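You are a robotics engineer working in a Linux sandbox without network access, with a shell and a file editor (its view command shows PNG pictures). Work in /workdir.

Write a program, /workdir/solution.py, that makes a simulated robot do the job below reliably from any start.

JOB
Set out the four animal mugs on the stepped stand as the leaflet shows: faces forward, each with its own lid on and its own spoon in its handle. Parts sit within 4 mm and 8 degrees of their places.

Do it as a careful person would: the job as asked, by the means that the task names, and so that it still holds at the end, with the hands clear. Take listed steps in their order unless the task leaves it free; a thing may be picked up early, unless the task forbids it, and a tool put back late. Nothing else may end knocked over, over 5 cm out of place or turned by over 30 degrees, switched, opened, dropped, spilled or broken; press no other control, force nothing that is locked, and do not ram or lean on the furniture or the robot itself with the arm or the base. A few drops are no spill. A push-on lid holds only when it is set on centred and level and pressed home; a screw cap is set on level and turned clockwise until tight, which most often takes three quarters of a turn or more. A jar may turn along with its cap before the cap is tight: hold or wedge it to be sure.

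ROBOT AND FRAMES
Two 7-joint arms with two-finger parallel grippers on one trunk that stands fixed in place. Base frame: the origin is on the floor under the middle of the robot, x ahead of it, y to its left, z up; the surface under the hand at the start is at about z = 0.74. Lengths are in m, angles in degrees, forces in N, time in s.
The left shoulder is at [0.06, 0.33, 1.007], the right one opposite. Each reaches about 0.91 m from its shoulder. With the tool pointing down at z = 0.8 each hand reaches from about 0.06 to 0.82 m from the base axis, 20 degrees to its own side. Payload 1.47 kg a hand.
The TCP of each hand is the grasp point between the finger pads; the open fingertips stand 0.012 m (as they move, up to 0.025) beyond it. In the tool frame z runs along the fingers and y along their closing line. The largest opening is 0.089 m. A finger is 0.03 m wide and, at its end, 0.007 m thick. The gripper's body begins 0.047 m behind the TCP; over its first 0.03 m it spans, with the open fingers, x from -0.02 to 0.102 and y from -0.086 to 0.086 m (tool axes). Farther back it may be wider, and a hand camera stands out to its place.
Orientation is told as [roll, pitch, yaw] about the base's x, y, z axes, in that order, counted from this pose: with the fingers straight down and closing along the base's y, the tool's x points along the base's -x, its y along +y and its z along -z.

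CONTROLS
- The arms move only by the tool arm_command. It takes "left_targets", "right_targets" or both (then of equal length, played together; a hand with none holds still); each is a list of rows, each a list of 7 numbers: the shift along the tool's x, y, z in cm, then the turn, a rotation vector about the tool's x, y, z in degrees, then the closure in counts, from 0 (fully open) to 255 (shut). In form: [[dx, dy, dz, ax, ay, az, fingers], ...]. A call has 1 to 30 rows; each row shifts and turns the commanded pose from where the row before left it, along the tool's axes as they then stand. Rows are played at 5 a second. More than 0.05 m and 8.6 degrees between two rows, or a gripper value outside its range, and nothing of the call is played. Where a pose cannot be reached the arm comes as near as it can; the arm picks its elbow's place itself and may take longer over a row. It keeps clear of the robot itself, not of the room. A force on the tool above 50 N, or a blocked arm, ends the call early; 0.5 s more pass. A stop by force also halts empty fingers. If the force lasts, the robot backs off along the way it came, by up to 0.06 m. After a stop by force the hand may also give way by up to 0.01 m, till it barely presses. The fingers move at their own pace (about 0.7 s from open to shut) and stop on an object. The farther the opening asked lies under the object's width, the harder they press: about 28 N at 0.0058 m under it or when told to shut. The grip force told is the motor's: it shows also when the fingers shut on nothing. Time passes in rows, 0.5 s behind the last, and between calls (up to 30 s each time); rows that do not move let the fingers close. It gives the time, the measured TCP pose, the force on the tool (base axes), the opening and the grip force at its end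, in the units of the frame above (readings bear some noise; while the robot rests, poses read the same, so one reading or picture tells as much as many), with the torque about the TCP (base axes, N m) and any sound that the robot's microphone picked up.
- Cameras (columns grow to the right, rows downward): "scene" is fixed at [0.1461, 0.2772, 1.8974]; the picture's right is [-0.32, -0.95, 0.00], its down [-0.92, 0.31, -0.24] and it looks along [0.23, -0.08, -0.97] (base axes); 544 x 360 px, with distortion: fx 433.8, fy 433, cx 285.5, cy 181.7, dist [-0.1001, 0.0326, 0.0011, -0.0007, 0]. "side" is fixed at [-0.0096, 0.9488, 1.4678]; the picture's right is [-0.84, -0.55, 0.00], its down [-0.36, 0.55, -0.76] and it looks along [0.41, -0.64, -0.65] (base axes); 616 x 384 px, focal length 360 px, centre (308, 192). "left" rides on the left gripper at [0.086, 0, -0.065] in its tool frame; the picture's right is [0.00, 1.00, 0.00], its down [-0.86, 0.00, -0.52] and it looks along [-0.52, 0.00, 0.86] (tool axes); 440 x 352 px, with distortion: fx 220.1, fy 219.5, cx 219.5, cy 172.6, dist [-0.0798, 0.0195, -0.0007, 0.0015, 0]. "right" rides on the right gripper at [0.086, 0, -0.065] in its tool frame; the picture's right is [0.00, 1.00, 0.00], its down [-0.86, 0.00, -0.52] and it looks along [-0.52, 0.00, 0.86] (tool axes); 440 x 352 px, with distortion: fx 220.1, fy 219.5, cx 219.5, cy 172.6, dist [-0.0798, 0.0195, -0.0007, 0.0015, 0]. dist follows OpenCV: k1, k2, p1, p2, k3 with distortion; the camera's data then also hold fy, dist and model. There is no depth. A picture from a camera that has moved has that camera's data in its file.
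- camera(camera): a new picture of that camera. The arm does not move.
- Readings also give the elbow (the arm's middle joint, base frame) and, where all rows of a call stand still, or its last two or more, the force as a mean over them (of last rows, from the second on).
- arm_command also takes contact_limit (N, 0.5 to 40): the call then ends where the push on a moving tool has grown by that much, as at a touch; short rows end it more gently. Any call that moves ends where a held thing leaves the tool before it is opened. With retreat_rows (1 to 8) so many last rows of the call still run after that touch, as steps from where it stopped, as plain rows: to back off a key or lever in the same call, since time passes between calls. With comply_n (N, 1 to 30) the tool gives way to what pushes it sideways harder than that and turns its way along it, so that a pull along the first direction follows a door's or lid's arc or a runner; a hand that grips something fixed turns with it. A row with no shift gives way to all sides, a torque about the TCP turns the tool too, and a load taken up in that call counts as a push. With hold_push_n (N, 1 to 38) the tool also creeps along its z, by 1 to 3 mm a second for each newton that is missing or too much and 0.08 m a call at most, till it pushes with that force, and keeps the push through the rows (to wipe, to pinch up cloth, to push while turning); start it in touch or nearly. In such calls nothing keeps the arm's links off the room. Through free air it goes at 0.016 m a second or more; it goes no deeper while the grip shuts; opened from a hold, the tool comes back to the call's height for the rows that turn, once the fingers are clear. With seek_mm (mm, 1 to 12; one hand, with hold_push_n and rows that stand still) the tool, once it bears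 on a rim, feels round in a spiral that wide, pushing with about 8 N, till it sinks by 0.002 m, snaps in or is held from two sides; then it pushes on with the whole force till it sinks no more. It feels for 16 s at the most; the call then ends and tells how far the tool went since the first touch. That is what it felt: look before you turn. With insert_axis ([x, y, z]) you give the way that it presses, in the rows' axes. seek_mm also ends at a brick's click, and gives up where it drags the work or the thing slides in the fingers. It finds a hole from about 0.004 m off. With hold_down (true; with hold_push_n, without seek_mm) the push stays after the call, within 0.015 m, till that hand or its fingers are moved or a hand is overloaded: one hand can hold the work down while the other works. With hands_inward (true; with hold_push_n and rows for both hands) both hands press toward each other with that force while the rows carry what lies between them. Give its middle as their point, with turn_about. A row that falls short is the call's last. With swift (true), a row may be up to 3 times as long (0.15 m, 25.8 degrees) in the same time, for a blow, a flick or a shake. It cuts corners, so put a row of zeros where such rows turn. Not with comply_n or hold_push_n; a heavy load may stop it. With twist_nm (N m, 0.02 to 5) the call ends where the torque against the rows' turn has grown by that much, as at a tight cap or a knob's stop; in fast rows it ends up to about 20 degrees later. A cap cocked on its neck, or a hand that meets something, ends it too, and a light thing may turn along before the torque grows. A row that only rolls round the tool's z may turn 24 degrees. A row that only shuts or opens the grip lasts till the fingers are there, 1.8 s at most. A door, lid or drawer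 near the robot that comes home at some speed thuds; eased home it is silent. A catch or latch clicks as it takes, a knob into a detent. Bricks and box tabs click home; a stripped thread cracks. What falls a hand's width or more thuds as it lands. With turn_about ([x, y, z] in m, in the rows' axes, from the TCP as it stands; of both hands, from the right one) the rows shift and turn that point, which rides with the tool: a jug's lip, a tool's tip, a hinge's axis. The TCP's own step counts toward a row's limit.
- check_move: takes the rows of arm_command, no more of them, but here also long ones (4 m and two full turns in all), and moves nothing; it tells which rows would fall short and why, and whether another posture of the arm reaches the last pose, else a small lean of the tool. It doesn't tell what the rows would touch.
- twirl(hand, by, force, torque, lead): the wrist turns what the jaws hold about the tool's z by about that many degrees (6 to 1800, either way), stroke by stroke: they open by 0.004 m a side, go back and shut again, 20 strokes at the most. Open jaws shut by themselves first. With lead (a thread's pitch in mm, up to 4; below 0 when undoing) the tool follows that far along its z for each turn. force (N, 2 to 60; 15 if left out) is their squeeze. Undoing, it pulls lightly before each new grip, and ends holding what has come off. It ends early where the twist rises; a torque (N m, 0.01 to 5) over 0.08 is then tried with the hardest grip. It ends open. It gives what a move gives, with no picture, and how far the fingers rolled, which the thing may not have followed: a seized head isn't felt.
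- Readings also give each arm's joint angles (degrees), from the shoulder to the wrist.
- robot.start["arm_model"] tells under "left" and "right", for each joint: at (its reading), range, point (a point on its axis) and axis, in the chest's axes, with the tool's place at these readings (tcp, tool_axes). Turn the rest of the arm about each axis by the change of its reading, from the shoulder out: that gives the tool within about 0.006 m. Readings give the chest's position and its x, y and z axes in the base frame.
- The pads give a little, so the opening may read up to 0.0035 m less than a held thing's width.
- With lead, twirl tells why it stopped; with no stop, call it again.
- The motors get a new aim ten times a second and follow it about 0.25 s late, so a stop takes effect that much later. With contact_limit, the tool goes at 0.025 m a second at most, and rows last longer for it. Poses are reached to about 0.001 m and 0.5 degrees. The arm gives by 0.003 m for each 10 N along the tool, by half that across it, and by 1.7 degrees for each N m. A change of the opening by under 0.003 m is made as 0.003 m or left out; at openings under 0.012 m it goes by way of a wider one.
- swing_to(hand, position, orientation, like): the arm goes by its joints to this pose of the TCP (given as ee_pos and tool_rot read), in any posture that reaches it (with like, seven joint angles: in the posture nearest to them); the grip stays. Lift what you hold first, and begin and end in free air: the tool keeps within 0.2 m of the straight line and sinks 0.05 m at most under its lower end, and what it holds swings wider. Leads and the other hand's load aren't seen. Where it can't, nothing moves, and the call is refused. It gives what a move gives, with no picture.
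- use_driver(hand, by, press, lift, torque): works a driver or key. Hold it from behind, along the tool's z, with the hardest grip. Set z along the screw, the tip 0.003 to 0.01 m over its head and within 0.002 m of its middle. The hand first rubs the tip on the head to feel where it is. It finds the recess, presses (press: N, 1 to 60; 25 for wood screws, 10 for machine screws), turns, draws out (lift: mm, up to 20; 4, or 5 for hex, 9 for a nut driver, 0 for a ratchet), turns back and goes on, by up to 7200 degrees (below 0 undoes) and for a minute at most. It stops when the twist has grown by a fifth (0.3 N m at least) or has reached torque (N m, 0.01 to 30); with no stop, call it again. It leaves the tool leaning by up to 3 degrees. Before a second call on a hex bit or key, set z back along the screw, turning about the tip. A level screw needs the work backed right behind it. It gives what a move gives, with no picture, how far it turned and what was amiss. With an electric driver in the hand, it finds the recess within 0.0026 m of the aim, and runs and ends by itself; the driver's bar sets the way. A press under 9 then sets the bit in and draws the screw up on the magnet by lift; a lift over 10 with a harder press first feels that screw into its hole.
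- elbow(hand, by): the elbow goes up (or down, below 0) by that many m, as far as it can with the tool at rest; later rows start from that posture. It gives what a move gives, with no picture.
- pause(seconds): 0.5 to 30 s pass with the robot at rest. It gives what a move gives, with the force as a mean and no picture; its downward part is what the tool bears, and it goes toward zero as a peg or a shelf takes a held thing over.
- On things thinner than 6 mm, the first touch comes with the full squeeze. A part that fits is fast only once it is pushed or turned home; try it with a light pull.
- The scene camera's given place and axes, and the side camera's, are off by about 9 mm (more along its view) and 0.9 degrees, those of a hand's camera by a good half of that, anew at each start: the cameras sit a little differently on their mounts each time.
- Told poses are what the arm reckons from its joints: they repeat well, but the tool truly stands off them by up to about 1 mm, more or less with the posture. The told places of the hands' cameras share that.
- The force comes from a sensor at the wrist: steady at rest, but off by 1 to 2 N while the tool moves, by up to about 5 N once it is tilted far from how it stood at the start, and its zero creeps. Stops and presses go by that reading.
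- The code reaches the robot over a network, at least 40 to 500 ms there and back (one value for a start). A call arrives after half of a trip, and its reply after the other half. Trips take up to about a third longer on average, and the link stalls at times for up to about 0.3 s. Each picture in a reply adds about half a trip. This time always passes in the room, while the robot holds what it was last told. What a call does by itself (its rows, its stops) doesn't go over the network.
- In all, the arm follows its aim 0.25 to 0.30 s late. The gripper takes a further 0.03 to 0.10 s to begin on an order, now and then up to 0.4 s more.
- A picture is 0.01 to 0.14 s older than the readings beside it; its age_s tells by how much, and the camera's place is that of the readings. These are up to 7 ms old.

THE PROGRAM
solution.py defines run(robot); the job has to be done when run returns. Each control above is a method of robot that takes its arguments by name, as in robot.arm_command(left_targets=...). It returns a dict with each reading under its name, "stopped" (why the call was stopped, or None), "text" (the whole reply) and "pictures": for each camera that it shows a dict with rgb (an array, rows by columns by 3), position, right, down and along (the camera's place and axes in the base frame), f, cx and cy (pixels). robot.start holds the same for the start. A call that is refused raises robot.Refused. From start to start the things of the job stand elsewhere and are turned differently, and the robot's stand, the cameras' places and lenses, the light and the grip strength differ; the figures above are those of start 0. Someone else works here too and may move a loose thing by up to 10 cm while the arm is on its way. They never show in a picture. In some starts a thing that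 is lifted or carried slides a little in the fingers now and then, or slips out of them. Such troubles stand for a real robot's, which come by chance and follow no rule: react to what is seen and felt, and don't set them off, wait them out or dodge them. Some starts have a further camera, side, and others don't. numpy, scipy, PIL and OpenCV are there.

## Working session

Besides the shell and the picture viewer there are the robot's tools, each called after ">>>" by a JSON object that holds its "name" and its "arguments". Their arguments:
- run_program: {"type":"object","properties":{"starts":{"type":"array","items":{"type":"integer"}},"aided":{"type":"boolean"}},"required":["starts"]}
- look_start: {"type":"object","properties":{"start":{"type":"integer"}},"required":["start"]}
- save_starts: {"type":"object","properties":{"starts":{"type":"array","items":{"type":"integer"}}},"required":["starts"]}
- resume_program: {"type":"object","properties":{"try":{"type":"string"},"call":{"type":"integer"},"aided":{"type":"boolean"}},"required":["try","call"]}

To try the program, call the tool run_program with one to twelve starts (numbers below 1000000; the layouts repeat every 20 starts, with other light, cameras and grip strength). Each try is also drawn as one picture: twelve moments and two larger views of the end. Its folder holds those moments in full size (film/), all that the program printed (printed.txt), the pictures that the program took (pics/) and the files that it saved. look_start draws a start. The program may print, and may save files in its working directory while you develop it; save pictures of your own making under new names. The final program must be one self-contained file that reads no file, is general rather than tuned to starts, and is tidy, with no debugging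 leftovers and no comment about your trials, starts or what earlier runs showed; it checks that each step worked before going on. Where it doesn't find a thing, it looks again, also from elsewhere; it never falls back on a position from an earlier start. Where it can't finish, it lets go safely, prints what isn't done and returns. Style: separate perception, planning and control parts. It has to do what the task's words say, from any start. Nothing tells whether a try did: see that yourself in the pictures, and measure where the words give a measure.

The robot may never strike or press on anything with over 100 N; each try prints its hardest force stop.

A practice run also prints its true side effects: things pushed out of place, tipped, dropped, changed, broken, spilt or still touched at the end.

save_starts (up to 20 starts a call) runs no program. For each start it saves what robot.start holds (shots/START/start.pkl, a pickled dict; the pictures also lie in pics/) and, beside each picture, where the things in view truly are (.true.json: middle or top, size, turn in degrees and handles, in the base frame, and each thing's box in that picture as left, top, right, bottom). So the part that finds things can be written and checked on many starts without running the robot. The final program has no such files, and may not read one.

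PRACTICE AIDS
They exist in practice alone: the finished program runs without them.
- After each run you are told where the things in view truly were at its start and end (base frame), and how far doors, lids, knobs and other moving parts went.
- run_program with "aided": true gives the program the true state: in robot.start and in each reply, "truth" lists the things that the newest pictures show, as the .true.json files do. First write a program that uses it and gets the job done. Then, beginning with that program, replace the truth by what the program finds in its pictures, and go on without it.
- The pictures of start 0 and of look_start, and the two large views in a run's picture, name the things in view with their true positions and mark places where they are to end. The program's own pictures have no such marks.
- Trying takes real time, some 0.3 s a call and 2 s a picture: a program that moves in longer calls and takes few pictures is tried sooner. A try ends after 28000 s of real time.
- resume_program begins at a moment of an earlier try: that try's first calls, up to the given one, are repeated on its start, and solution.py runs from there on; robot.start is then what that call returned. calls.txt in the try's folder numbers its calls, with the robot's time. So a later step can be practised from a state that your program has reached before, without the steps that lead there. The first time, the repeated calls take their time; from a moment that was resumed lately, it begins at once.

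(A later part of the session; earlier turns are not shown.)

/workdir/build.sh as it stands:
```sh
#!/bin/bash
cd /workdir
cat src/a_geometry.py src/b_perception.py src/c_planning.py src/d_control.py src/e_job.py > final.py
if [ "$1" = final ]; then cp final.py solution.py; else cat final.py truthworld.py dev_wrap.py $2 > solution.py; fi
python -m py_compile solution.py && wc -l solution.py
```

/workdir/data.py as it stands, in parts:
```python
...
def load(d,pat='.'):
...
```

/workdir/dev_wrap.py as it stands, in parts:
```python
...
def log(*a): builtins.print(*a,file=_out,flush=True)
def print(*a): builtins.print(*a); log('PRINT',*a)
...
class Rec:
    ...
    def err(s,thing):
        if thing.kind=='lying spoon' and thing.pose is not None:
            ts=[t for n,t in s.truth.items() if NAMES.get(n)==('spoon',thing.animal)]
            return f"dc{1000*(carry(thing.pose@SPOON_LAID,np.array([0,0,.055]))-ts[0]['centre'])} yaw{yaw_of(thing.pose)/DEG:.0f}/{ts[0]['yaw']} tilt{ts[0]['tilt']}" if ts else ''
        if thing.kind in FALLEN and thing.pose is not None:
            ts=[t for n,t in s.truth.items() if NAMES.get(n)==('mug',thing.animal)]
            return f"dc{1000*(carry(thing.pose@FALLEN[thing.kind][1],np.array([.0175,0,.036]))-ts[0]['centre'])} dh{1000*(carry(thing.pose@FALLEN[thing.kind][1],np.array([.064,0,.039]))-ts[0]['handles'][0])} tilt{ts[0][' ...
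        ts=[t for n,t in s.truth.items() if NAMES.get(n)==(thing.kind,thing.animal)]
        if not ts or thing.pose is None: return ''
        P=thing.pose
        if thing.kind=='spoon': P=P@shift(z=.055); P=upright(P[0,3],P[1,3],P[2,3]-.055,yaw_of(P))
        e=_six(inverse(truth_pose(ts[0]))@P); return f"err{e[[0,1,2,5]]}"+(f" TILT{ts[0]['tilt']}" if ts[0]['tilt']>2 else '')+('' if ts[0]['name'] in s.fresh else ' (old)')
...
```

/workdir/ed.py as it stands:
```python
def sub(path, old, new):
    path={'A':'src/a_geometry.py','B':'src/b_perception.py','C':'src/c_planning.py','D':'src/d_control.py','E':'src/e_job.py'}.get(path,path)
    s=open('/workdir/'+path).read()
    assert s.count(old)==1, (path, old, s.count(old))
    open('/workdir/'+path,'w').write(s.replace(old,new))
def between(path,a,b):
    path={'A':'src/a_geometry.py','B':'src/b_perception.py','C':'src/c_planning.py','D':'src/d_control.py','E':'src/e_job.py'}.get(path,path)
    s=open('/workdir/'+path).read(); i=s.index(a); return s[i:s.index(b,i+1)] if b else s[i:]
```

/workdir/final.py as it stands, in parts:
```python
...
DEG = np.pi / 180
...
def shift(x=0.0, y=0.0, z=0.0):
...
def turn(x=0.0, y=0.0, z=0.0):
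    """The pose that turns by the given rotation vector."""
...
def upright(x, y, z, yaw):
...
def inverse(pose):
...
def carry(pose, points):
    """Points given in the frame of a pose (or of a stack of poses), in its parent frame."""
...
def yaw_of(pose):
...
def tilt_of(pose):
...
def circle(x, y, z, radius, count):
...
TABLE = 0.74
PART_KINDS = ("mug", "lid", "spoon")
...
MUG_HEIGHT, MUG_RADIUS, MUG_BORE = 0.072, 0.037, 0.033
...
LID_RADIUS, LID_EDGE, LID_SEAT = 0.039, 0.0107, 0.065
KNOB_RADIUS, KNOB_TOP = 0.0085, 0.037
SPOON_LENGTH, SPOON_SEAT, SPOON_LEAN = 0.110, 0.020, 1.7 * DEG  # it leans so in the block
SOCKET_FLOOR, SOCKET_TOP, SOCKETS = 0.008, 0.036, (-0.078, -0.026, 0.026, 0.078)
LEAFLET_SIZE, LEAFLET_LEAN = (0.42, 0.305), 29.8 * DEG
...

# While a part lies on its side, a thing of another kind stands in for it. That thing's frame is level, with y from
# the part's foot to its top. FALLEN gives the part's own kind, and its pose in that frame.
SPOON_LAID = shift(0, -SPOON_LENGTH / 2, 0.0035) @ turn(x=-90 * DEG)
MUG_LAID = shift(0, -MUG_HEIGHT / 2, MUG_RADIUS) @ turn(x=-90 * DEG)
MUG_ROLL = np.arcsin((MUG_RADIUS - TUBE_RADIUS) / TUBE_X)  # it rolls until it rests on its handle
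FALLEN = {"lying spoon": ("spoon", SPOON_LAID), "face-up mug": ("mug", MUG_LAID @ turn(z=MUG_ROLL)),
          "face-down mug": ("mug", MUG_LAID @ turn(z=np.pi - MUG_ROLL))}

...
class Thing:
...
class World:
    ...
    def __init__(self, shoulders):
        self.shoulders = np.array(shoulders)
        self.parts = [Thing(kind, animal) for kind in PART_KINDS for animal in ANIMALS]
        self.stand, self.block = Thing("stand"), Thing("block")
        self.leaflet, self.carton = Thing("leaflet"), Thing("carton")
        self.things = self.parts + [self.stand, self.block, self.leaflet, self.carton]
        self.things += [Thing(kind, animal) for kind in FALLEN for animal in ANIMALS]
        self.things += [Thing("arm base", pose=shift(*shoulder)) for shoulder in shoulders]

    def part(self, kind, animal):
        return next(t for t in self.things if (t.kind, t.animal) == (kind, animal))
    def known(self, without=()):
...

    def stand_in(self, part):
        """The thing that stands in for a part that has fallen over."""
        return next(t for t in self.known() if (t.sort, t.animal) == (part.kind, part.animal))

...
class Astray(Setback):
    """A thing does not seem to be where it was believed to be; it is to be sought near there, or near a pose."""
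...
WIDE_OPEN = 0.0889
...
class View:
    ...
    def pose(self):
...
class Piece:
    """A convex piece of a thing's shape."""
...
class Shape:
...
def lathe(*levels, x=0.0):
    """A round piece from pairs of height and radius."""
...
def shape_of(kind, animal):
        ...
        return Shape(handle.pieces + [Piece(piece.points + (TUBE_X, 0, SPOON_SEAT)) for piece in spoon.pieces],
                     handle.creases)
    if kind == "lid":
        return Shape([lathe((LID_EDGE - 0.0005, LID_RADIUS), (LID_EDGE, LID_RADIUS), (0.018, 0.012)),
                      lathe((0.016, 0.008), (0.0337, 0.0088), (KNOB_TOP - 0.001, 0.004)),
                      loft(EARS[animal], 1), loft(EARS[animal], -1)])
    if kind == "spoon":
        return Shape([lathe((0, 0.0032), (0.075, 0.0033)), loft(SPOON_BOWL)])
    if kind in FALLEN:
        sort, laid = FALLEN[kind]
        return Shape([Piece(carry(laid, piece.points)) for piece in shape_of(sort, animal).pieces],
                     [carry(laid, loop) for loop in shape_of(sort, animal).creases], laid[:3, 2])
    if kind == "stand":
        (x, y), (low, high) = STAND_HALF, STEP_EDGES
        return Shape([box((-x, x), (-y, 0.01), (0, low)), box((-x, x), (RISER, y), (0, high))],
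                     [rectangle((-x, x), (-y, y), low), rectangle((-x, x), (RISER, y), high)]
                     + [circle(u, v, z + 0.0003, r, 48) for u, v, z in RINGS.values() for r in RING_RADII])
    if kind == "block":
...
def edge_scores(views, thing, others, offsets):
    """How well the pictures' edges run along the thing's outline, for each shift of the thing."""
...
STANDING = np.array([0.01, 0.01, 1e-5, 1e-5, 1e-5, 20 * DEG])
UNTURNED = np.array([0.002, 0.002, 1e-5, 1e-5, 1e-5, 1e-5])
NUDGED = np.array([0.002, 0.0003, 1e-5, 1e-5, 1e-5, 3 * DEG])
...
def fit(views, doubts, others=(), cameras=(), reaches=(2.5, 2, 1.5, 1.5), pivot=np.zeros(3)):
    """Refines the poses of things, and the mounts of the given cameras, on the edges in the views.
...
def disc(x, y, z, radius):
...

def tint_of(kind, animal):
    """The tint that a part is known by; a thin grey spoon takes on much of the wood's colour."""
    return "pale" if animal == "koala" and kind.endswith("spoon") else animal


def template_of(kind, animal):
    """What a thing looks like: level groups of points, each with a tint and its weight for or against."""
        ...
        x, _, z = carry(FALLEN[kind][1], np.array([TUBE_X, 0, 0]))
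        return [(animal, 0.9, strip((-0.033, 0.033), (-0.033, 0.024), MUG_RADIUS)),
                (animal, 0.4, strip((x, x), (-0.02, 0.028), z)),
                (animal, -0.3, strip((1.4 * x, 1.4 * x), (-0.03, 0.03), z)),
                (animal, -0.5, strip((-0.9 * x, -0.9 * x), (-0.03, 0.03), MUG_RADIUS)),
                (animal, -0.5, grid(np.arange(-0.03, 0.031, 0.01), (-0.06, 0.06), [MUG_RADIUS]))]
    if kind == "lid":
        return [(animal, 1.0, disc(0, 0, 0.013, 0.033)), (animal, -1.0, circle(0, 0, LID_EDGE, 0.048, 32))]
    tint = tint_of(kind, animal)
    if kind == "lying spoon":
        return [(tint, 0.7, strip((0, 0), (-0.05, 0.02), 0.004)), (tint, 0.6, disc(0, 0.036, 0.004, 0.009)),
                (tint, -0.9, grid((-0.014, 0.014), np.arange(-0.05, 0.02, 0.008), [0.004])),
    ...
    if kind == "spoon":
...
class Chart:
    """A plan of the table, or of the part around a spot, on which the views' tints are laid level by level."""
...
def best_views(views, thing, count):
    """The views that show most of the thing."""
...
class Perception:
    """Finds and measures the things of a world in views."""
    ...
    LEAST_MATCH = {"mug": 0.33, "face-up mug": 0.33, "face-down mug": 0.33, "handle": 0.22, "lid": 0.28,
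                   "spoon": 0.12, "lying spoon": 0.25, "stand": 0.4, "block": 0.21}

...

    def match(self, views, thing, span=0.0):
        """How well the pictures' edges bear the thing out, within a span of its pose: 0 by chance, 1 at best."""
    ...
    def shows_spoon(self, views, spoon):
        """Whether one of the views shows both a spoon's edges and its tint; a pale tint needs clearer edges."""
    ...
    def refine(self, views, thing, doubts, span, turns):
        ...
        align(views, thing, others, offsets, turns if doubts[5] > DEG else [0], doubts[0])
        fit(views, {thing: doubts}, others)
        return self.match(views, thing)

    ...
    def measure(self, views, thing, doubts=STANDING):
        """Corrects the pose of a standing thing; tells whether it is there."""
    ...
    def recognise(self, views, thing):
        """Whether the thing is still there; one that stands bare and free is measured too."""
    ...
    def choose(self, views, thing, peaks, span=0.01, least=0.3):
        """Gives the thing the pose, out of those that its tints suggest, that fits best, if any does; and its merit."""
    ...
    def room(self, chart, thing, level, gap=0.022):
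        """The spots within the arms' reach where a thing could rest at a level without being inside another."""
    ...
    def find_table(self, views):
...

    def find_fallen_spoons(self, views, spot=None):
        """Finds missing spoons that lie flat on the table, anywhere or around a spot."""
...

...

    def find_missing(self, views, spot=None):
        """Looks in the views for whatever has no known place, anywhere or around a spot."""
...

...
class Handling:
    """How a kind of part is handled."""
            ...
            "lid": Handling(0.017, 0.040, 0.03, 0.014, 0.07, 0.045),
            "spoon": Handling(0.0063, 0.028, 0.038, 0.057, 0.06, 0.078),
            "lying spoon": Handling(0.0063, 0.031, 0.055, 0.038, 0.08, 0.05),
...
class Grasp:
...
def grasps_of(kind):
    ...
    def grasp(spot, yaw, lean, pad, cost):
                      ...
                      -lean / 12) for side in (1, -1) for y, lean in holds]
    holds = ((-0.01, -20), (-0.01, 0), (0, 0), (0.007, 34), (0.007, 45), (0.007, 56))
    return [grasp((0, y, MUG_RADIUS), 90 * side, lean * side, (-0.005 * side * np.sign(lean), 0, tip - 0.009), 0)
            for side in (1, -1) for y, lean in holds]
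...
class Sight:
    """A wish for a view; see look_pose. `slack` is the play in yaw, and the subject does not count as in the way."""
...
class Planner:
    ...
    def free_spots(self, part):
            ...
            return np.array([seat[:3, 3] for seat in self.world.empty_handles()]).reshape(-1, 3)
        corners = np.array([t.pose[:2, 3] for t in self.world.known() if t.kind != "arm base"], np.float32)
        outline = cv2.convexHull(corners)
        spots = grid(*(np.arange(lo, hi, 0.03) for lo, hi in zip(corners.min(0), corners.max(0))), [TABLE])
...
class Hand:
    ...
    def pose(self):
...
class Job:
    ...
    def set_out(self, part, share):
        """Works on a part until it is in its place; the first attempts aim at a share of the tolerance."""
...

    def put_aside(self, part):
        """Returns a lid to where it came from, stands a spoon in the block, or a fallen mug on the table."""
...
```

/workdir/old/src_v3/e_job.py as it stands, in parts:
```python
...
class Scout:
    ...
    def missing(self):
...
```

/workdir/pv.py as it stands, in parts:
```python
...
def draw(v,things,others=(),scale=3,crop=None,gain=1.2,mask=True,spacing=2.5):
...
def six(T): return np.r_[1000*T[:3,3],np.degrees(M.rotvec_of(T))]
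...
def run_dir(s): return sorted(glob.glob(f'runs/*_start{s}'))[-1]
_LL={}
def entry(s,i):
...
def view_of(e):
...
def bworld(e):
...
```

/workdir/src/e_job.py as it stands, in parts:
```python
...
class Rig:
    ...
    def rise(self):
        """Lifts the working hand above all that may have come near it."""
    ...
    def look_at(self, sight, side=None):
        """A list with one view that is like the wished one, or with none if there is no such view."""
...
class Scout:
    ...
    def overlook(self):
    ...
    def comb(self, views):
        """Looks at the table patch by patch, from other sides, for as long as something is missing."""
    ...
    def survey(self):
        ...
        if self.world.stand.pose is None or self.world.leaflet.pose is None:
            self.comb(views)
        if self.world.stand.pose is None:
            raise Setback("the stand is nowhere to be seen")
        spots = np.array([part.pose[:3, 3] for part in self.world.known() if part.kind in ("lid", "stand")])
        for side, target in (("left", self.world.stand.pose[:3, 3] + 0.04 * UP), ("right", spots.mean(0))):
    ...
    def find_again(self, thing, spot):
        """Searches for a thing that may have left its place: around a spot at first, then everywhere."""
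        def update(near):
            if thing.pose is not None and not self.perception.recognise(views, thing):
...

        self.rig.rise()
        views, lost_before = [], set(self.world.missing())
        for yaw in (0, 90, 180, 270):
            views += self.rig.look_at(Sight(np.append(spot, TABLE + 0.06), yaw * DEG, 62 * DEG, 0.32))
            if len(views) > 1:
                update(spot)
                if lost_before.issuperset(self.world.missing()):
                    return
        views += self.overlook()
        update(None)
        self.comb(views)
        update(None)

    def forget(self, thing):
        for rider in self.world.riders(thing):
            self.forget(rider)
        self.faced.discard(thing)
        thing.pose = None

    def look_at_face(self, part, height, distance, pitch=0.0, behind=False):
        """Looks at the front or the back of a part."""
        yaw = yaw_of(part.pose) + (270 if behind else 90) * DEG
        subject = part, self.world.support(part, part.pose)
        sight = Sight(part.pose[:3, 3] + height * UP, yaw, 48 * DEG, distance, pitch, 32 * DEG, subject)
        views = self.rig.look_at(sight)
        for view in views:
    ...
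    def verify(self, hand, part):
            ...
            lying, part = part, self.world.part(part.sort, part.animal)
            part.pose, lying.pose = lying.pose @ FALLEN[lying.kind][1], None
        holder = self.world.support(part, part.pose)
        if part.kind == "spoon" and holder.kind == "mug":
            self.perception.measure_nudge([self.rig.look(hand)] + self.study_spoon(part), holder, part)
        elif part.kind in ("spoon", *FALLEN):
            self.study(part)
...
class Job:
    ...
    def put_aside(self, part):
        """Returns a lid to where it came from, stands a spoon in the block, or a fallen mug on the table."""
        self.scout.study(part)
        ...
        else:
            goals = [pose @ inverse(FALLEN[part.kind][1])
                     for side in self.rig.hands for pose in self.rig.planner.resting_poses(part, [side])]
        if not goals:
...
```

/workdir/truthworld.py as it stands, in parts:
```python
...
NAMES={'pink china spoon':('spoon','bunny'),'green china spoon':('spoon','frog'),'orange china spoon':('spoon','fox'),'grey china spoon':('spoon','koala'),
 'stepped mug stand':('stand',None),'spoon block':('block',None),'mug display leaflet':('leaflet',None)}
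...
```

>>> {"name": "resume_program", "arguments": {"try": "runs/030_start4164", "call": 202, "aided": true}}

```text
start 4164: the program ran to its end; ended at 603 s after 165 calls; force stops 0; side effects: none; picture: runs/034_start4164/film.png
truly, at the start (base frame, m): stepped mug stand middle [0.448, 0.255, 0.773], turned -92.0 degrees; bunny mug middle [0.309, 0.503, 0.776], turned -129.0 degrees; bunny lid middle [0.399, -0.205, 0.762], turned 112.0 degrees; pink china spoon middle [0.516, -0.041, 0.803], turned -73.0 degrees; frog mug middle [0.508, 0.65, 0.776], turned -57.0 degrees; frog lid middle [0.252, 0.006, 0.758], turned -94.0 degrees; green china spoon middle [0.546, -0.14, 0.803], turned -73.0 degrees; fox mug middle [0.497, 0.498, 0.776], turned 7.0 degrees; fox lid middle [0.266, -0.13, 0.758], turned -172.0 degrees; orange china spoon middle [0.531, -0.091, 0.803], turned -73.0 degrees; koala mug middle [0.293, 0.694, 0.776], turned -75.0 degrees; koala lid middle [0.373, 0.004, 0.758], turned -76.0 degrees; grey china spoon middle [0.501, 0.009, 0.803], turned -73.0 degrees; mug display leaflet middle [0.732, 0.279, 0.873], turned -84.0 degrees; spoon block middle [0.525, -0.065, 0.758], turned -73.0 degrees
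truly, at the end (base frame, m): stepped mug stand middle [0.448, 0.255, 0.773], turned -92.0 degrees; bunny mug middle [0.512, 0.33, 0.838], turned -93.0 degrees; bunny lid middle [0.399, -0.205, 0.762], turned 112.0 degrees; pink china spoon middle [0.518, -0.04, 0.803], turned -73.0 degrees; frog mug middle [0.505, 0.174, 0.838], turned -93.0 degrees; frog lid middle [0.454, 0.028, 0.758], turned 54.0 degrees; green china spoon middle [0.546, -0.14, 0.803], turned -73.0 degrees; fox mug middle [0.396, 0.335, 0.8], turned -93.0 degrees; fox lid middle [0.266, -0.13, 0.758], turned -172.0 degrees; orange china spoon middle [0.533, -0.09, 0.803], turned -73.0 degrees; koala mug middle [0.39, 0.179, 0.8], turned -92.0 degrees; koala lid middle [0.373, 0.004, 0.758], turned -76.0 degrees; grey china spoon middle [0.503, 0.009, 0.803], turned -73.0 degrees; red glass pane middle [0.355, -0.675, 0.794], turned -90.0 degrees; red glass pane middle [0.355, -0.595, 0.794], turned -90.0 degrees; red glass pane middle [0.355, -0.755, 0.794], turned -90.0 degrees
Not in place: the frog lid (not set out)
Not in place: the bunny lid (not set out)
Not in place: the koala lid (not set out)
Not in place: the fox lid (not set out)
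Not in place: the frog spoon (not set out)
Not in place: the bunny spoon (not set out)
Not in place: the koala spoon (not set out)
Not in place: the fox spoon (not set out)
```

```bash
cd /workdir && export OMP_NUM_THREADS=1 OPENBLAS_NUM_THREADS=1 && grep -h -E "LIES|^survey|still missing|choose frog lid" runs/034*/dev.txt | cut -c1-220 && cat > t_x.py <<'E'
from pv import *
import pv
entry(4164,0); n=len(list(pv._LL.values())[0])
V=[view_of(entry(4164,i)) for i in range(n-9,n)]; w=bworld(entry(4164,n-1)); w.part('lid','frog').pose=None
so=M.shape_of; cur={}
def shape_of(k,a): return cur['s'] if k=='up' else so(k,a)
M.shape_of=shape_of
D=M.DEG
def mk(pr,ph,z0,z1,r0=.039): return M.Shape([M.lathe((0,pr),(ph,pr)),M.lathe((z0,r0),(z1,.039),(0.018,.012))])
cur['s']=mk(.030,.007,.007,.0107)
t=M.Thing('up','frog'); best=[]
for yaw in range(0,360,20):
    t.pose=M.upright(.454,.028,.74,yaw*D)@M.shift(0,-0.005,.0248)@M.turn(x=-143*D)@M.shift(z=-.009)
    M.fit(V,{t:np.array([.01,.01,.01,.2,.2,1e-5])},w.known(),reaches=(8,5,3,2,1.5),pivot=np.array([0,0,.009]))
    best.append((M.edge_scores(V,t,w.known(),np.zeros((1,3)))[0],yaw,t.pose))
m,yaw,P0=max(best,key=lambda b:b[0]); print([round(b[0],2) for b in best])
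res=[]
for pr in (.029,.030,.031,.032):
  for z0 in (.006,.007,.008,.009):
    cur['s']=mk(pr,z0,z0,z0+.003); t.pose=P0
    M.fit(V,{t:np.array([.01,.01,.01,.2,.2,1e-5])},w.known(),reaches=(2,1.5,1.5),pivot=np.array([0,0,.009]))
    res.append((M.edge_scores(V,t,w.known(),np.zeros((1,3)))[0],pr,z0,t.pose)); print(pr,z0,round(res[-1][0],3),round(M.tilt_of(t.pose)/D,1),end=' | ')
m,pr,z0,t.pose=max(res,key=lambda b:b[0]); cur['s']=mk(pr,z0,z0,z0+.003)
print('\n',m,pr,z0,M.carry(t.pose,np.array([0,0,.009]))*1000,M.tilt_of(t.pose)/D,np.degrees(np.arctan2(t.pose[1,2],t.pose[0,2])))
ims=[cv2.resize(draw(v,[t],w.known(),crop=(t.pose[:3,3],60),scale=3,mask=False,spacing=5),(360,360)) for v in V[1:9]]
cv2.imwrite('v/x.png',np.vstack([np.hstack(ims[:4]),np.hstack(ims[4:8])]))
E
python t_x.py
```

```text
  n39 p9 choose frog lid [0.44, 0.23, 0.22] none
  n39 p9 find_missing(10) still missing: ['frog lid']
  n68 p17 choose frog lid [0.2, 0.09, 0.08] none
  n68 p17 find_missing(18) still missing: ['frog lid']
  n88 p21 choose frog lid [0.2, 0.1, 0.08] none
  n88 p21 find_missing(22) still missing: ['frog lid']
  n108 p25 choose frog lid [0.2, 0.09, 0.06] none
  n108 p25 find_missing(26) still missing: ['frog lid']
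  n127 p29 choose frog lid [0.19, 0.1, 0.07] none
  n127 p29 find_missing(30) still missing: ['frog lid']
survey n127 p29 glare {'left': 0.0, 'right': 0.0} [array([-2.6, -0.3, -0.6,  0. ,  0.6, -0.2]), array([ 4.1,  3.9,  4.5, -0.3, -0.3,  0.4])]
LIES {'name': 'frog lid', 'centre': [0.454, 0.028, 0.758], 'size': [0.078, 0.078, 0.037], 'yaw': 54.0, 'tilt': 143, 'foot_top_z': [0.714, 0.802]} n127 p29
[np.float64(0.21), np.float64(0.22), np.float64(0.19), np.float64(0.22), np.float64(0.24), np.float64(0.27), np.float64(0.29), np.float64(0.31), np.float64(0.43), np.float64(0.64), np.float64(0.76), np.float64(0.76), np.float64(0.76), np.float64(0.75), np.float64(0.41), np.float64(0.39), np.float64(0.31), np.float64(0.22)]
0.029 0.006 0.753 144.8 | 0.029 0.007 0.76 143.7 | 0.029 0.008 0.761 142.7 | 0.029 0.009 0.755 141.8 | 0.03 0.006 0.763 143.7 | 0.03 0.007 0.765 142.8 | 0.03 0.008 0.762 142.0 | 0.03 0.009 0.751 141.0 | 0.031 0.006 0.754 142.5 | 0.031 0.007 0.753 141.9 | 0.031 0.008 0.74 141.0 | 0.031 0.009 0.728 140.3 | 0.032 0.006 0.716 142.0 | 0.032 0.007 0.704 141.3 | 0.032 0.008 0.695 140.6 | 0.032 0.009 0.681 139.5 | 
 0.7649848058293011 0.03 0.007 [451.    31.55 764.91] 142.8320911293382 -48.57815055206982
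```

View /workdir/v/x.png

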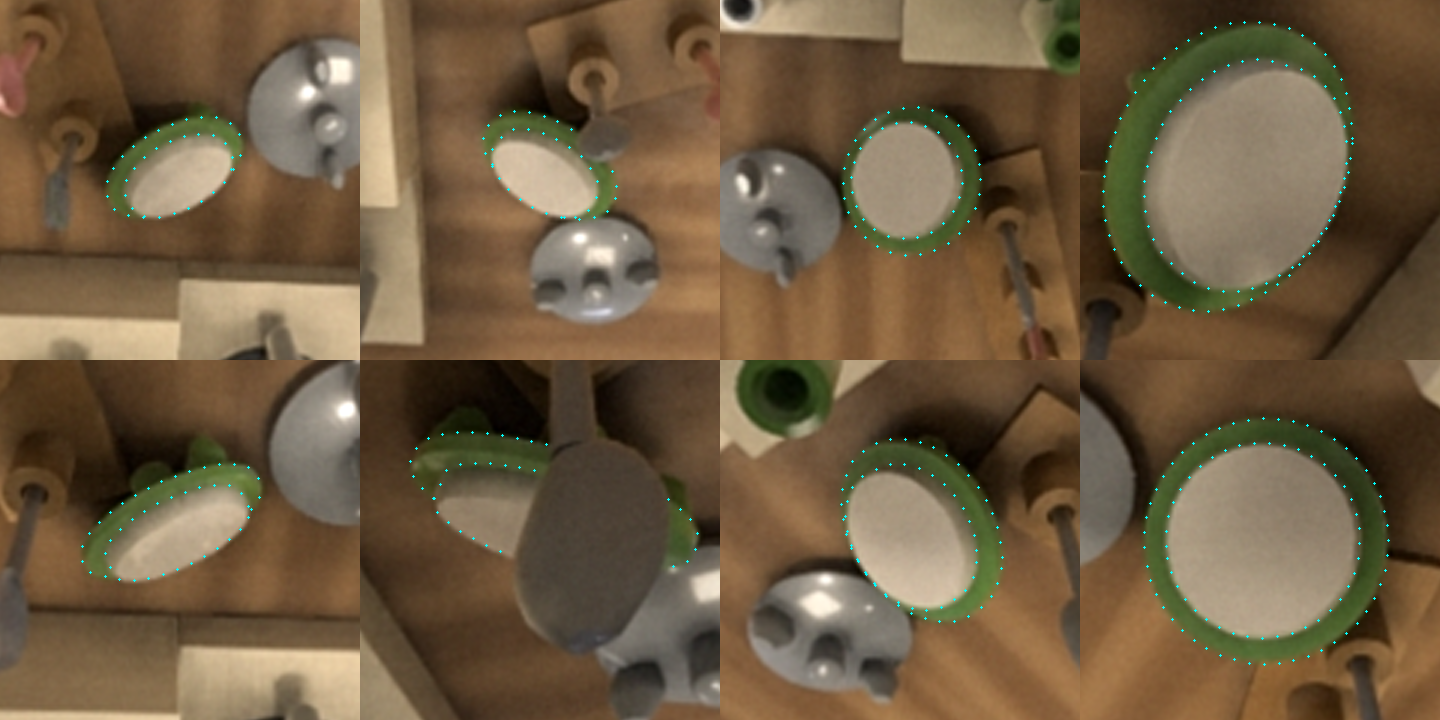

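```bash
cd /workdir && export OMP_NUM_THREADS=1 OPENBLAS_NUM_THREADS=1 && python - <<'E'
from ed import *
sub('A','''KNOB_RADIUS, KNOB_TOP = 0.0085, 0.037
''','''KNOB_RADIUS, KNOB_TOP = 0.0085, 0.037
PLUG_RADIUS, PLUG_HEIGHT = 0.030, 0.007  # the pale part of a lid that goes into the mug
''')
sub('A','''
# While a part lies on its side, a thing of another kind stands in for it. That thing's frame is level, with y from
# the part's foot to its top. FALLEN gives the part's own kind, and its pose in that frame.
''','''

def lid_on_edge(tilt):
    """The pose of a lid that rests on its rim with its top tilted toward y, its middle above the origin."""
    return shift(z=LID_RADIUS * np.sin(tilt) + 0.0018 * abs(np.cos(tilt))) @ turn(x=-tilt) @ shift(z=-0.009)


# While a part lies fallen over, a thing of another kind stands in for it. That thing's frame is level, with y from
# the part's foot to its top. FALLEN gives the part's own kind, and its pose in that frame.
LID_LAID = lid_on_edge(142 * DEG)  # it rests on its rim and its knob
''')
sub('A','''"face-down mug": ("mug", MUG_LAID @ turn(z=np.pi - MUG_ROLL))}''','''"face-down mug": ("mug", MUG_LAID @ turn(z=np.pi - MUG_ROLL)), "upturned lid": ("lid", LID_LAID)}''')
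sub('A','''        self.things += [Thing("arm base", pose=shift(*shoulder)) for shoulder in shoulders]
''','''        self.things += [Thing("arm base", pose=shift(*shoulder)) for shoulder in shoulders]
        self.first_spots = []  # where the things stood at first
''')
sub('A','''    def stand_in(self, part):''','''    def spots(self):
        return [t.pose[:2, 3] for t in self.known() if t.kind != "arm base"]

    def stand_in(self, part):''')
sub('B','''    if kind in FALLEN:
        sort, laid''','''    if kind == "upturned lid":
        return Shape([Piece(carry(LID_LAID, piece.points)) for piece in (
            lathe((0, PLUG_RADIUS), (PLUG_HEIGHT, PLUG_RADIUS)),
            lathe((PLUG_HEIGHT, LID_RADIUS), (LID_EDGE, LID_RADIUS), (0.018, 0.012)))])
    if kind in FALLEN:
        sort, laid''')
sub('B','''UNTURNED = np''','''PROPPED = np.array([0.01, 0.01, 0.002, 5 * DEG, 1e-5, 20 * DEG])
UNTURNED = np''')
sub('B','''def tint_of(kind, animal):''','''def terraced(tint, weight, points):
    """A template's group of points that is not level, as level groups."""
    heights = np.round(points[:, 2] / 0.012) * 0.012
    return [(tint, weight * np.mean(heights == z), np.insert(points[heights == z, :2], 2, z, axis=1))
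            for z in np.unique(heights)]


def tint_of(kind, animal):''')
sub('B','''    tint = tint_of(kind, animal)
''','''    if kind == "upturned lid":
        plug, rim, around = (carry(LID_LAID, points) for points in (
            disc(0, 0, 0, 0.024), circle(0, 0, PLUG_HEIGHT, 0.0355, 32), circle(0, 0, PLUG_HEIGHT, 0.05, 32)))
        return [group for tint, weight, points in (("pale", 0.5, plug), (animal, 0.7, rim), (animal, -0.3, plug),
                                                   (animal, -0.5, around), ("pale", -0.2, around))
                for group in terraced(tint, weight, points)]
    tint = tint_of(kind, animal)
''')
sub('B','''"spoon": 0.12, "lying spoon": 0.25, "stand": 0.4, "block": 0.21}''','''"upturned lid": 0.38, "spoon": 0.12, "lying spoon": 0.25, "stand": 0.4, "block": 0.21}''')
sub('B','''        fit(views, {thing: doubts}, others)
        return self.match''','''        fit(views, {thing: PROPPED if thing.kind == "upturned lid" else doubts}, others)
        return self.match''')
sub('B',between('B','    def find_fallen_spoons','    def find_missing'),'''    def find_lying_spoon(self, views, spoon, spot):
        chart, yaws = Chart(views, spot, masked=self.world.known()), np.arange(0, 360, 10) * DEG
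        scores = chart.scores(template_of(spoon.kind, spoon.animal), yaws)
        peaks = chart.peaks(scores, yaws, 4, allowed=self.room(chart, spoon, TABLE, 0.004))
        merit = self.choose(views, spoon, peaks, least=0.4)
        if merit and not self.shows_spoon(views, spoon):
            spoon.pose = None
        return merit

    def find_fallen(self, views, sort, spot=None):
        """Finds missing parts of one sort that have fallen over, anywhere or around a spot."""
        find = self.find_lying_spoon if sort == "spoon" else self.find_part
        for part in [thing for thing in self.world.missing() if thing.kind == sort]:
            found = []
            for lying in (self.world.part(kind, part.animal) for kind in FALLEN if FALLEN[kind][0] == sort):
                found.append((find(views, lying, spot), lying, lying.pose))
                lying.pose = None
            _, lying, lying.pose = max(found, key=lambda option: option[0])

''')
sub('C','''            "spoon": Handling(0.0063, 0.028''','''            "upturned lid": Handling(0.077, WIDE_OPEN, 0.06, 0.015, 0.1, 0.04),
            "spoon": Handling(0.0063, 0.028''')
sub('C','''    holds = ((-0.01, -20), (-0.01, 0), (0, 0), (0.007, 34), (0.007, 45), (0.007, 56))
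    return [grasp((0, y, MUG_RADIUS), 90''','''    if kind == "upturned lid":
        height, holds = 0.025, [(0, lean) for lean in (-20, 0, 28, 38, 48, 58)]
    else:
        height, holds = MUG_RADIUS, ((-0.01, -20), (-0.01, 0), (0, 0), (0.007, 34), (0.007, 45), (0.007, 56))
    return [grasp((0, y, height), 90''')
sub('C','''        corners = np.array([t.pose[:2, 3] for t in self.world.known() if t.kind != "arm base"], np.float32)
''','''        corners = np.array(self.world.first_spots + self.world.spots(), np.float32)
''')
sub('E','''        self.comb(views)

    def find_again''','''        self.comb(views)
        self.world.first_spots = self.world.spots()

    def find_again''')
sub('E',between('E','        def update(near):','    def forget'),'''        self.rig.rise()
        views, lost_before = [], {t for t in self.world.missing() if (t.sort, t.animal) != (thing.sort, thing.animal)}
        for yaw in (0, 90, 180, 270):
            views += self.rig.look_at(Sight(np.append(spot, TABLE + 0.06), yaw * DEG, 62 * DEG, 0.32))
            if len(views) > 1:
                if thing.pose is not None and not self.perception.recognise(views, thing):
                    self.forget(thing)
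                self.perception.find_missing(views, spot)
                self.perception.find_fallen(views, thing.sort, spot)
                if lost_before.issuperset(self.world.missing()):
                    return
        self.search(views)

    def search(self, views):
        """Searches the whole table for what is missing, whether it stands or lies."""
        views += self.overlook()
        self.perception.find_missing(views)
        for _ in range(2):
            for sort in PART_KINDS:
                self.perception.find_fallen(views, sort)
            if not self.world.missing():
                return
            self.comb(views)

''')
sub('E','''            part.pose, lying.pose = lying.pose @ FALLEN[lying.kind][1], None
''','''            part.pose, lying.pose = lying.pose @ FALLEN[lying.kind][1], None
            if part.kind == "lid":  # it has dropped flat from its edge
                self.forget(part)
                raise Astray(part, hand.pose)
''')
sub('E','''stands a spoon in the block, or a fallen mug on the table."""''','''stands a spoon in the block, or rights a fallen mug or lid."""''')
sub('E','''            goals = [pose @ inverse(FALLEN[part.kind][1])
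''','''            ends = [lid_on_edge(tilt * DEG) for tilt in (50, 65)] if part.sort == "lid" else [np.eye(4)]
            goals = [pose @ end @ inverse(FALLEN[part.kind][1]) for end in ends
''')
E
grep -n "def search" -A12 src/e_job.py; grep -n "def run(self)" -A14 src/e_job.py
```

```text
127:    def search(self, views):
128-        """Searches the whole table for what is missing, whether it stands or lies."""
129-        views += self.overlook()
130-        self.perception.find_missing(views)
131-        for _ in range(2):
132-            for sort in PART_KINDS:
133-                self.perception.find_fallen(views, sort)
134-            if not self.world.missing():
135-                return
136-            self.comb(views)
137-
138-    def forget(self, thing):
139-        for rider in self.world.riders(thing):
440:    def run(self):
441-        self.scout.survey()
442-        for share in (NEAT, self.PASSABLE, self.PASSABLE):
443-            for part in self.world.parts:
444-                self.set_out(part, share)
445-            for part in self.scout.review():
446-                if part.pose is not None:
447-                    self.scout.find_again(part, part.pose[:2, 3])
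448-            if all(self.in_place(part) for part in self.world.parts):
449-                return
450-
451-    def finish(self):
452-        for hand in self.rig.hands.values():
453-            with contextlib.suppress(Setback):
454-                self.rig.park(hand)
```

```bash
cd /workdir && export OMP_NUM_THREADS=1 OPENBLAS_NUM_THREADS=1 && python - <<'E'
from ed import *
sub('B','''    def find_fallen(self, views, sort, spot=None):
        """Finds missing parts of one sort that have fallen over, anywhere or around a spot."""
        find = self.find_lying_spoon if sort == "spoon" else self.find_part
        for part in [thing for thing in self.world.missing() if thing.kind == sort]:
            found = []
            for lying in (self.world.part(kind, part.animal) for kind in FALLEN if FALLEN[kind][0] == sort):
''','''    def find_fallen(self, views, sorts=PART_KINDS, spot=None):
        """Finds missing parts of the given sorts that have fallen over, anywhere or around a spot."""
        for part in [thing for thing in self.world.missing() if thing.kind in sorts and thing.animal]:
            found, find = [], self.find_lying_spoon if part.kind == "spoon" else self.find_part
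            for lying in (self.world.part(kind, part.animal) for kind in FALLEN if FALLEN[kind][0] == part.kind):
''')
sub('E',between('E','        self.rig.rise()\n        views, lost_before','    def forget'),'''        self.rig.rise()
        views, lost_before = [], {t for t in self.world.missing() if (t.sort, t.animal) != (thing.sort, thing.animal)}
        for yaw in (0, 90, 180, 270):
            views += self.rig.look_at(Sight(np.append(spot, TABLE + 0.06), yaw * DEG, 62 * DEG, 0.32))
            if len(views) > 1:
                self.forget_unseen(views, [thing])
                self.perception.find_missing(views, spot)
                self.perception.find_fallen(views, [thing.sort], spot)
                if lost_before.issuperset(self.world.missing()):
                    return
        self.search(views, [thing])

    def search(self, views, doubted=()):
        """Searches the whole table for what is missing, whether it stands or lies."""
        views += self.overlook()
        self.forget_unseen(views, doubted)
        self.perception.find_missing(views)
        self.perception.find_fallen(views)
        self.comb(views)
        self.perception.find_fallen(views)

    def search_afresh(self):
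        """Drops what is believed of fallen parts, and searches again."""
        for thing in self.world.known():
            if thing.kind in FALLEN:
                self.forget(thing)
        self.search([])

    def forget_unseen(self, views, things):
        for thing in things:
            if thing.pose is not None and not self.perception.recognise(views, thing):
                self.forget(thing)

''')
sub('E','''            for part in self.world.parts:
                self.set_out(part, share)
''','''            if any(part.pose is None for part in self.world.parts):
                self.scout.search_afresh()
            for _, parts in itertools.groupby(self.world.parts, key=lambda part: part.kind):
                self.set_out_all(list(parts), share)
''')
sub('E','''    def put_aside(self, part):''','''    def set_out_all(self, parts, share):
        """Sets out the parts of one kind; one that has fallen may only be reached once the others are away."""
        for part in parts:
            self.set_out(part, share)
        for part in parts:
            if part.pose is None:
                self.set_out(part, share)

    def put_aside(self, part):''')
sub('dev_wrap.py','''        if thing.kind in FALLEN and thing.pose is not None:''','''        if thing.kind=='upturned lid' and thing.pose is not None:
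            ts=[t for n,t in s.truth.items() if NAMES.get(n)==('lid',thing.animal)]
            return f"dc{1000*(carry(thing.pose@LID_LAID,np.array([0,0,ts[0]['size'][2]/2]))-ts[0]['centre'])} tilt{tilt_of(thing.pose@LID_LAID)/DEG:.0f}/{ts[0]['tilt']}" if ts else ''
        if thing.kind in FALLEN and thing.pose is not None:''')
E
cat > t_x.py <<'E'
from pv import *
import pv,time
entry(4164,0); n=len(list(pv._LL.values())[0])
V=[view_of(entry(4164,i)) for i in range(n)]; w=bworld(entry(4164,n-1)); w.part('lid','frog').pose=None
P=M.Perception(w); P.find_table(V[:10]); t=w.part('upturned lid','frog')
ch=P.choose
def choose(views,t,peaks,*a,**k): print([(round(float(p[0]),2),p[1][:3,3].round(3).tolist(),round(M.yaw_of(p[1])/M.DEG)) for p in sorted(peaks,key=lambda p:-p[0])[:3]]); return ch(views,t,peaks,*a,**k)
P.choose=choose
for views,spot in ((V[:10],None),(V[n-9:n-7],np.array([.4,.05])),(V[n-7:n-5],np.array([.4,.05])),(V[n-8:n-6],np.array([.4,.05]))):
    t.pose=None; t0=time.time(); P.find_fallen(views,['lid'],spot)
    print('  ',t.pose is not None and (six(t.pose).round(1),round(P.match(M.best_views(views,t,5),t),2)),round(time.time()-t0,1))
print(P.measure(V[-2:],t),six(t.pose))
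S=pickle.load(open(run_dir(4164)+'/log.pkl','rb'))[0]
E
python t_x.py; ./build.sh
```

```text
[(0.92, [0.452, 0.032, 0.74], -130), (0.38, [0.66, 0.856, 0.74], -140), (0.37, [0.396, 0.872, 0.74], -30)]
   (array([ 452.5,   29.9,  739.4,    1.9,   -4.2, -134.1]), np.float64(0.75)) 16.3
[(0.97, [0.452, 0.03, 0.74], -140), (0.45, [0.52, 0.25, 0.802], 0), (0.43, [0.456, 0.226, 0.802], -90)]
   (array([ 450.9,   32.1,  739.1,   -0.2,    0.5, -139.2]), np.float64(0.73)) 2.4
[(0.93, [0.452, 0.034, 0.74], -150), (0.49, [0.472, 0.138, 0.802], -70), (0.47, [0.544, 0.242, 0.802], 140)]
   (array([ 450.7,   31.8,  739.2,   -0.1,    0.3, -137.6]), np.float64(0.69)) 2.4
[(0.83, [0.452, 0.03, 0.74], -140), (0.42, [0.516, 0.25, 0.802], 0), (0.42, [0.448, 0.158, 0.802], -130)]
   (array([ 451. ,   31.7,  739.9,   -0. ,    0.1, -138.4]), np.float64(0.69)) 2.4
True [ 450.05   31.89  738.96   -1.37    3.36 -134.84]
2226 solution.py
```

>>> {"name": "resume_program", "arguments": {"try": "runs/030_start4164", "call": 202, "aided": true}}

```text
start 4164: the program ran to its end; ended at 1043 s after 422 calls; force stops 0; side effects: none; picture: runs/035_start4164/film.png
truly, at the start (base frame, m): stepped mug stand middle [0.448, 0.255, 0.773], turned -92.0 degrees; bunny mug middle [0.309, 0.503, 0.776], turned -129.0 degrees; bunny lid middle [0.399, -0.205, 0.762], turned 112.0 degrees; pink china spoon middle [0.516, -0.041, 0.803], turned -73.0 degrees; frog mug middle [0.508, 0.65, 0.776], turned -57.0 degrees; frog lid middle [0.252, 0.006, 0.758], turned -94.0 degrees; green china spoon middle [0.546, -0.14, 0.803], turned -73.0 degrees; fox mug middle [0.497, 0.498, 0.776], turned 7.0 degrees; fox lid middle [0.266, -0.13, 0.758], turned -172.0 degrees;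 orange china spoon middle [0.531, -0.091, 0.803], turned -73.0 degrees; koala mug middle [0.293, 0.694, 0.776], turned -75.0 degrees; koala lid middle [0.373, 0.004, 0.758], turned -76.0 degrees; grey china spoon middle [0.501, 0.009, 0.803], turned -73.0 degrees; mug display leaflet middle [0.732, 0.279, 0.873], turned -84.0 degrees; spoon block middle [0.525, -0.065, 0.758], turned -73.0 degrees
truly, at the end (base frame, m): stepped mug stand middle [0.448, 0.255, 0.773], turned -92.0 degrees; bunny mug middle [0.512, 0.33, 0.838], turned -93.0 degrees; bunny lid middle [0.513, 0.346, 0.889], turned -92.0 degrees; pink china spoon middle [0.518, -0.04, 0.803], turned -73.0 degrees; frog mug middle [0.505, 0.174, 0.838], turned -93.0 degrees; frog lid middle [0.37, -0.094, 0.758], turned 111.0 degrees; green china spoon middle [0.546, -0.14, 0.803], turned -73.0 degrees; fox mug middle [0.396, 0.335, 0.8], turned -93.0 degrees; fox lid middle [0.397, 0.352, 0.847], turned -93.0 degrees; orange china spoon middle [0.533, -0.09, 0.803], turned -73.0 degrees; koala mug middle [0.39, 0.179, 0.8], turned -92.0 degrees; koala lid middle [0.391, 0.196, 0.847], turned -92.0 degrees; grey china spoon middle [0.503, 0.009, 0.803], turned -73.0 degrees; red glass pane middle [0.355, -0.675, 0.794], turned -90.0 degrees; red glass pane middle [0.355, -0.595, 0.794], turned -90.0 degrees; red glass pane middle [0.355, -0.755, 0.794], turned -90.0 degrees
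Cannot go on: 0-dimensional array given. Array must be at least two-dimensional
Not in place: the frog lid (no way to bring the frog upturned lid to its place)
Not in place: the frog spoon (not set out)
Not in place: the bunny spoon (not set out)
Not in place: the koala spoon (not set out)
Not in place: the fox spoon (not set out)
```

```bash
cd /workdir && grep -h -E "upturned|frog lid|SETBACK|STOP|REFUSED|Error|^TRUE" runs/035*/dev.txt | grep -v "choose frog lid" | sed 's/  */ /g' | cut -c1-190 | head -70
```

```text
 n39 p9 find_missing(10) still missing: ['frog lid']
 n68 p17 find_missing(18) still missing: ['frog lid']
 n88 p21 find_missing(22) still missing: ['frog lid']
 n108 p25 find_missing(26) still missing: ['frog lid']
 n127 p29 find_missing(30) still missing: ['frog lid']
 n167 p39 find_missing(10) still missing: ['frog lid']
 n167 p39 choose frog upturned lid [0.92, 0.38, 0.36] m0.75
 n181 p41 measure frog upturned lid ok m0.73 d[-0.4 -2. -4.5] dc[ 1. -1. -0.6] tilt143/143
 SETBACK move n181 p41: no way to bring the frog upturned lid to its place
 n192 p43 measure frog upturned lid ok m0.73 d[ 0. 0.2 -0.1] dc[ 1.1 -1.1 -0.6] tilt142/143
 SETBACK move n192 p43: no way to bring the frog upturned lid to its place
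 n203 p45 measure frog upturned lid ok m0.73 d[-0. -0.1 1.2] dc[ 1.2 -1. -0.8] tilt143/143
 SETBACK move n203 p45: no way to bring the frog upturned lid to its place
 n214 p47 measure frog upturned lid ok m0.73 d[ 0.1 0. -1.2] dc[ 0.9 -1.1 -0.7] tilt142/143
 SETBACK move n214 p47: no way to bring the frog upturned lid to its place
 n225 p49 measure frog upturned lid ok m0.73 d[0. 0.1 0.1] dc[ 1. -1.2 -0.8] tilt143/143
 SETBACK move n225 p49: no way to bring the frog upturned lid to its place
 n236 p51 measure frog upturned lid ok m0.73 d[-0.1 -0.1 -0.4] dc[ 1. -1. -0.8] tilt142/143
 SETBACK move n236 p51: no way to bring the frog upturned lid to its place
 n346 p74 measure frog upturned lid ok m0.75 d[ 0.1 -1. 0.1] dc[ 0.3 -0.3 -0.7] tilt143/143
frog upturned lid right grasp[ 0. 0. 90.] cost5.0 RELAY t 911.4
 n354 p75 measure frog upturned lid ok m0.73 d[0.2 0.2 0.7] dc[ 1.2 -1.5 -2. ] tilt147/143
 n357 p76 measure frog upturned lid ok m0.84 d[-0.3 -0.4 -2.8] dc[ 0.9 -1.1 -1.2] tilt146/143
 n363 p77 held frog upturned lid m0.79 d[-0.4 0.4 -0.3 1.1 0.7 0.1] togoal dc[-0.5 -0.4 -0.2] tilt141/138
 n367 p78 held frog upturned lid m0.87 d[-0.3 -0.8 -0. -1.5 -0.1 -0. ] togoal dc[-0. -0.5 -0.5] tilt143/140
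 n377 p80 measure frog upturned lid ok m0.67 d[ 2.6 -1.4 11. ] dc[ 0.4 -0.9 -0.8] tilt144/143
 n377 p80 placed frog upturned lid
 n385 p82 measure frog upturned lid ok m0.67 d[ 0.5 -0.2 0.5] dc[ 0.3 -0.5 -1.1] tilt145/143
frog upturned lid left grasp[ 0. 0. -90.] cost3.5 t 976.9
 n392 p83 measure frog upturned lid ok m0.72 d[1. 0.4 0. ] dc[-0.2 0.4 -0.6] tilt143/143
 n395 p84 measure frog upturned lid ok m0.52 d[-0.7 -1.1 -0.3] dc[ 1. 0.6 -0.8] tilt142/143
 n403 p85 held frog upturned lid m0.55 d[ 0.7 0.6 -0. 0.1 -0.3 -0.6] togoal dc[-0.4 -0.2 -1. ] tilt65/65
 n407 p86 held frog upturned lid m0.58 d[-0. 0.3 0.6 0.1 -0.1 0.1] togoal dc[-0.1 -0.2 -0.6] tilt65/65
 SETBACK move n410 p86: the frog lid is not where it was
<run_path>.Astray: the frog lid is not where it was
ValueError: not enough values to unpack (expected 2, got 0)
 raise LinAlgError('%d-dimensional array given. Array must be '
numpy.linalg.LinAlgError: 0-dimensional array given. Array must be at least two-dimensional
PRINT Not in place: the frog lid (no way to bring the frog upturned lid to its place)
TRUE frog mug [ 1.5 0.1 0. -1. ] | bunny mug [ 0.3 1.6 0. -1. ] | koala mug [ 0.5 -0.3 0. 0. ] | fox mug [-0.6 0.5 0. -1. ] | frog lid [ 292.2 -120.8 -127. -156. ] | bunny lid [1.5 0.2 0. 1.
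```

```bash
cd /workdir && sed -n '/n410 p86/,$p' runs/035*/dev.txt | cut -c1-170 | grep -v "\^\^" | head -60
```

```text
  SETBACK move n410 p86: the frog lid is not where it was
  n419 p88 choose frog lid [0.95, 0.25, 0.24] m0.49
  n419 p88 find_missing(2) still missing: []
Traceback (most recent call last):
  File "solution.py", line 2033, in set_out
    self.put_aside(self.world.stand_in(part))
  File "solution.py", line 2071, in put_aside
    self.handler.move(part, goals)
  File "solution.py", line 2172, in f
    try: r=orig(self,*a,**k)
  File "solution.py", line 1889, in move
    self.scout.verify(hand, part)
  File "solution.py", line 1840, in verify
    raise Astray(part, hand.pose)
<run_path>.Astray: the frog lid is not where it was

During handling of the above exception, another exception occurred:

Traceback (most recent call last):
ValueError: not enough values to unpack (expected 2, got 0)

During handling of the above exception, another exception occurred:

Traceback (most recent call last):
  File "solution.py", line 2213, in _jr2
    try: _jr(self)
  File "solution.py", line 2079, in run
    self.set_out_all(list(parts), share)
  File "solution.py", line 2052, in set_out_all
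    self.set_out(part, share)
  File "solution.py", line 2042, in set_out
    self.scout.find_again(astray.thing, astray.spot)
  File "solution.py", line 2176, in f
    after(self,r,pre,*a,**k); return r
  File "solution.py", line 2204, in <lambda>
    _wrap(Scout,'find_again',lambda s,r,pre,t,spot: log(f"  {_at()} FIND_AGAIN {t}",('NOT FOUND' if t in s.world.missing() else 'OTHER WAY UP') if t.pose is None else f"d
                                                                                                                                                                          
  File "solution.py", line 51, in inverse
    return np.linalg.inv(pose)
numpy.linalg.LinAlgError: 0-dimensional array given. Array must be at least two-dimensional

PRINT Cannot go on: 0-dimensional array given. Array must be at least two-dimensional
PRINT Not in place: the frog lid (no way to bring the frog upturned lid to its place)
PRINT Not in place: the frog spoon (not set out)
PRINT Not in place: the bunny spoon (not set out)
PRINT Not in place: the koala spoon (not set out)
PRINT Not in place: the fox spoon (not set out)
end n422 p88 t 1043.1 cpu 128
TRUE frog mug [ 1.5  0.1  0.  -1. ] | bunny mug [ 0.3  1.6  0.  -1. ] | koala mug [ 0.5 -0.3  0.   0. ] | fox mug [-0.6  0.5  0.  -1. ] | frog lid [ 292.2 -120.8 -127.  -
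```

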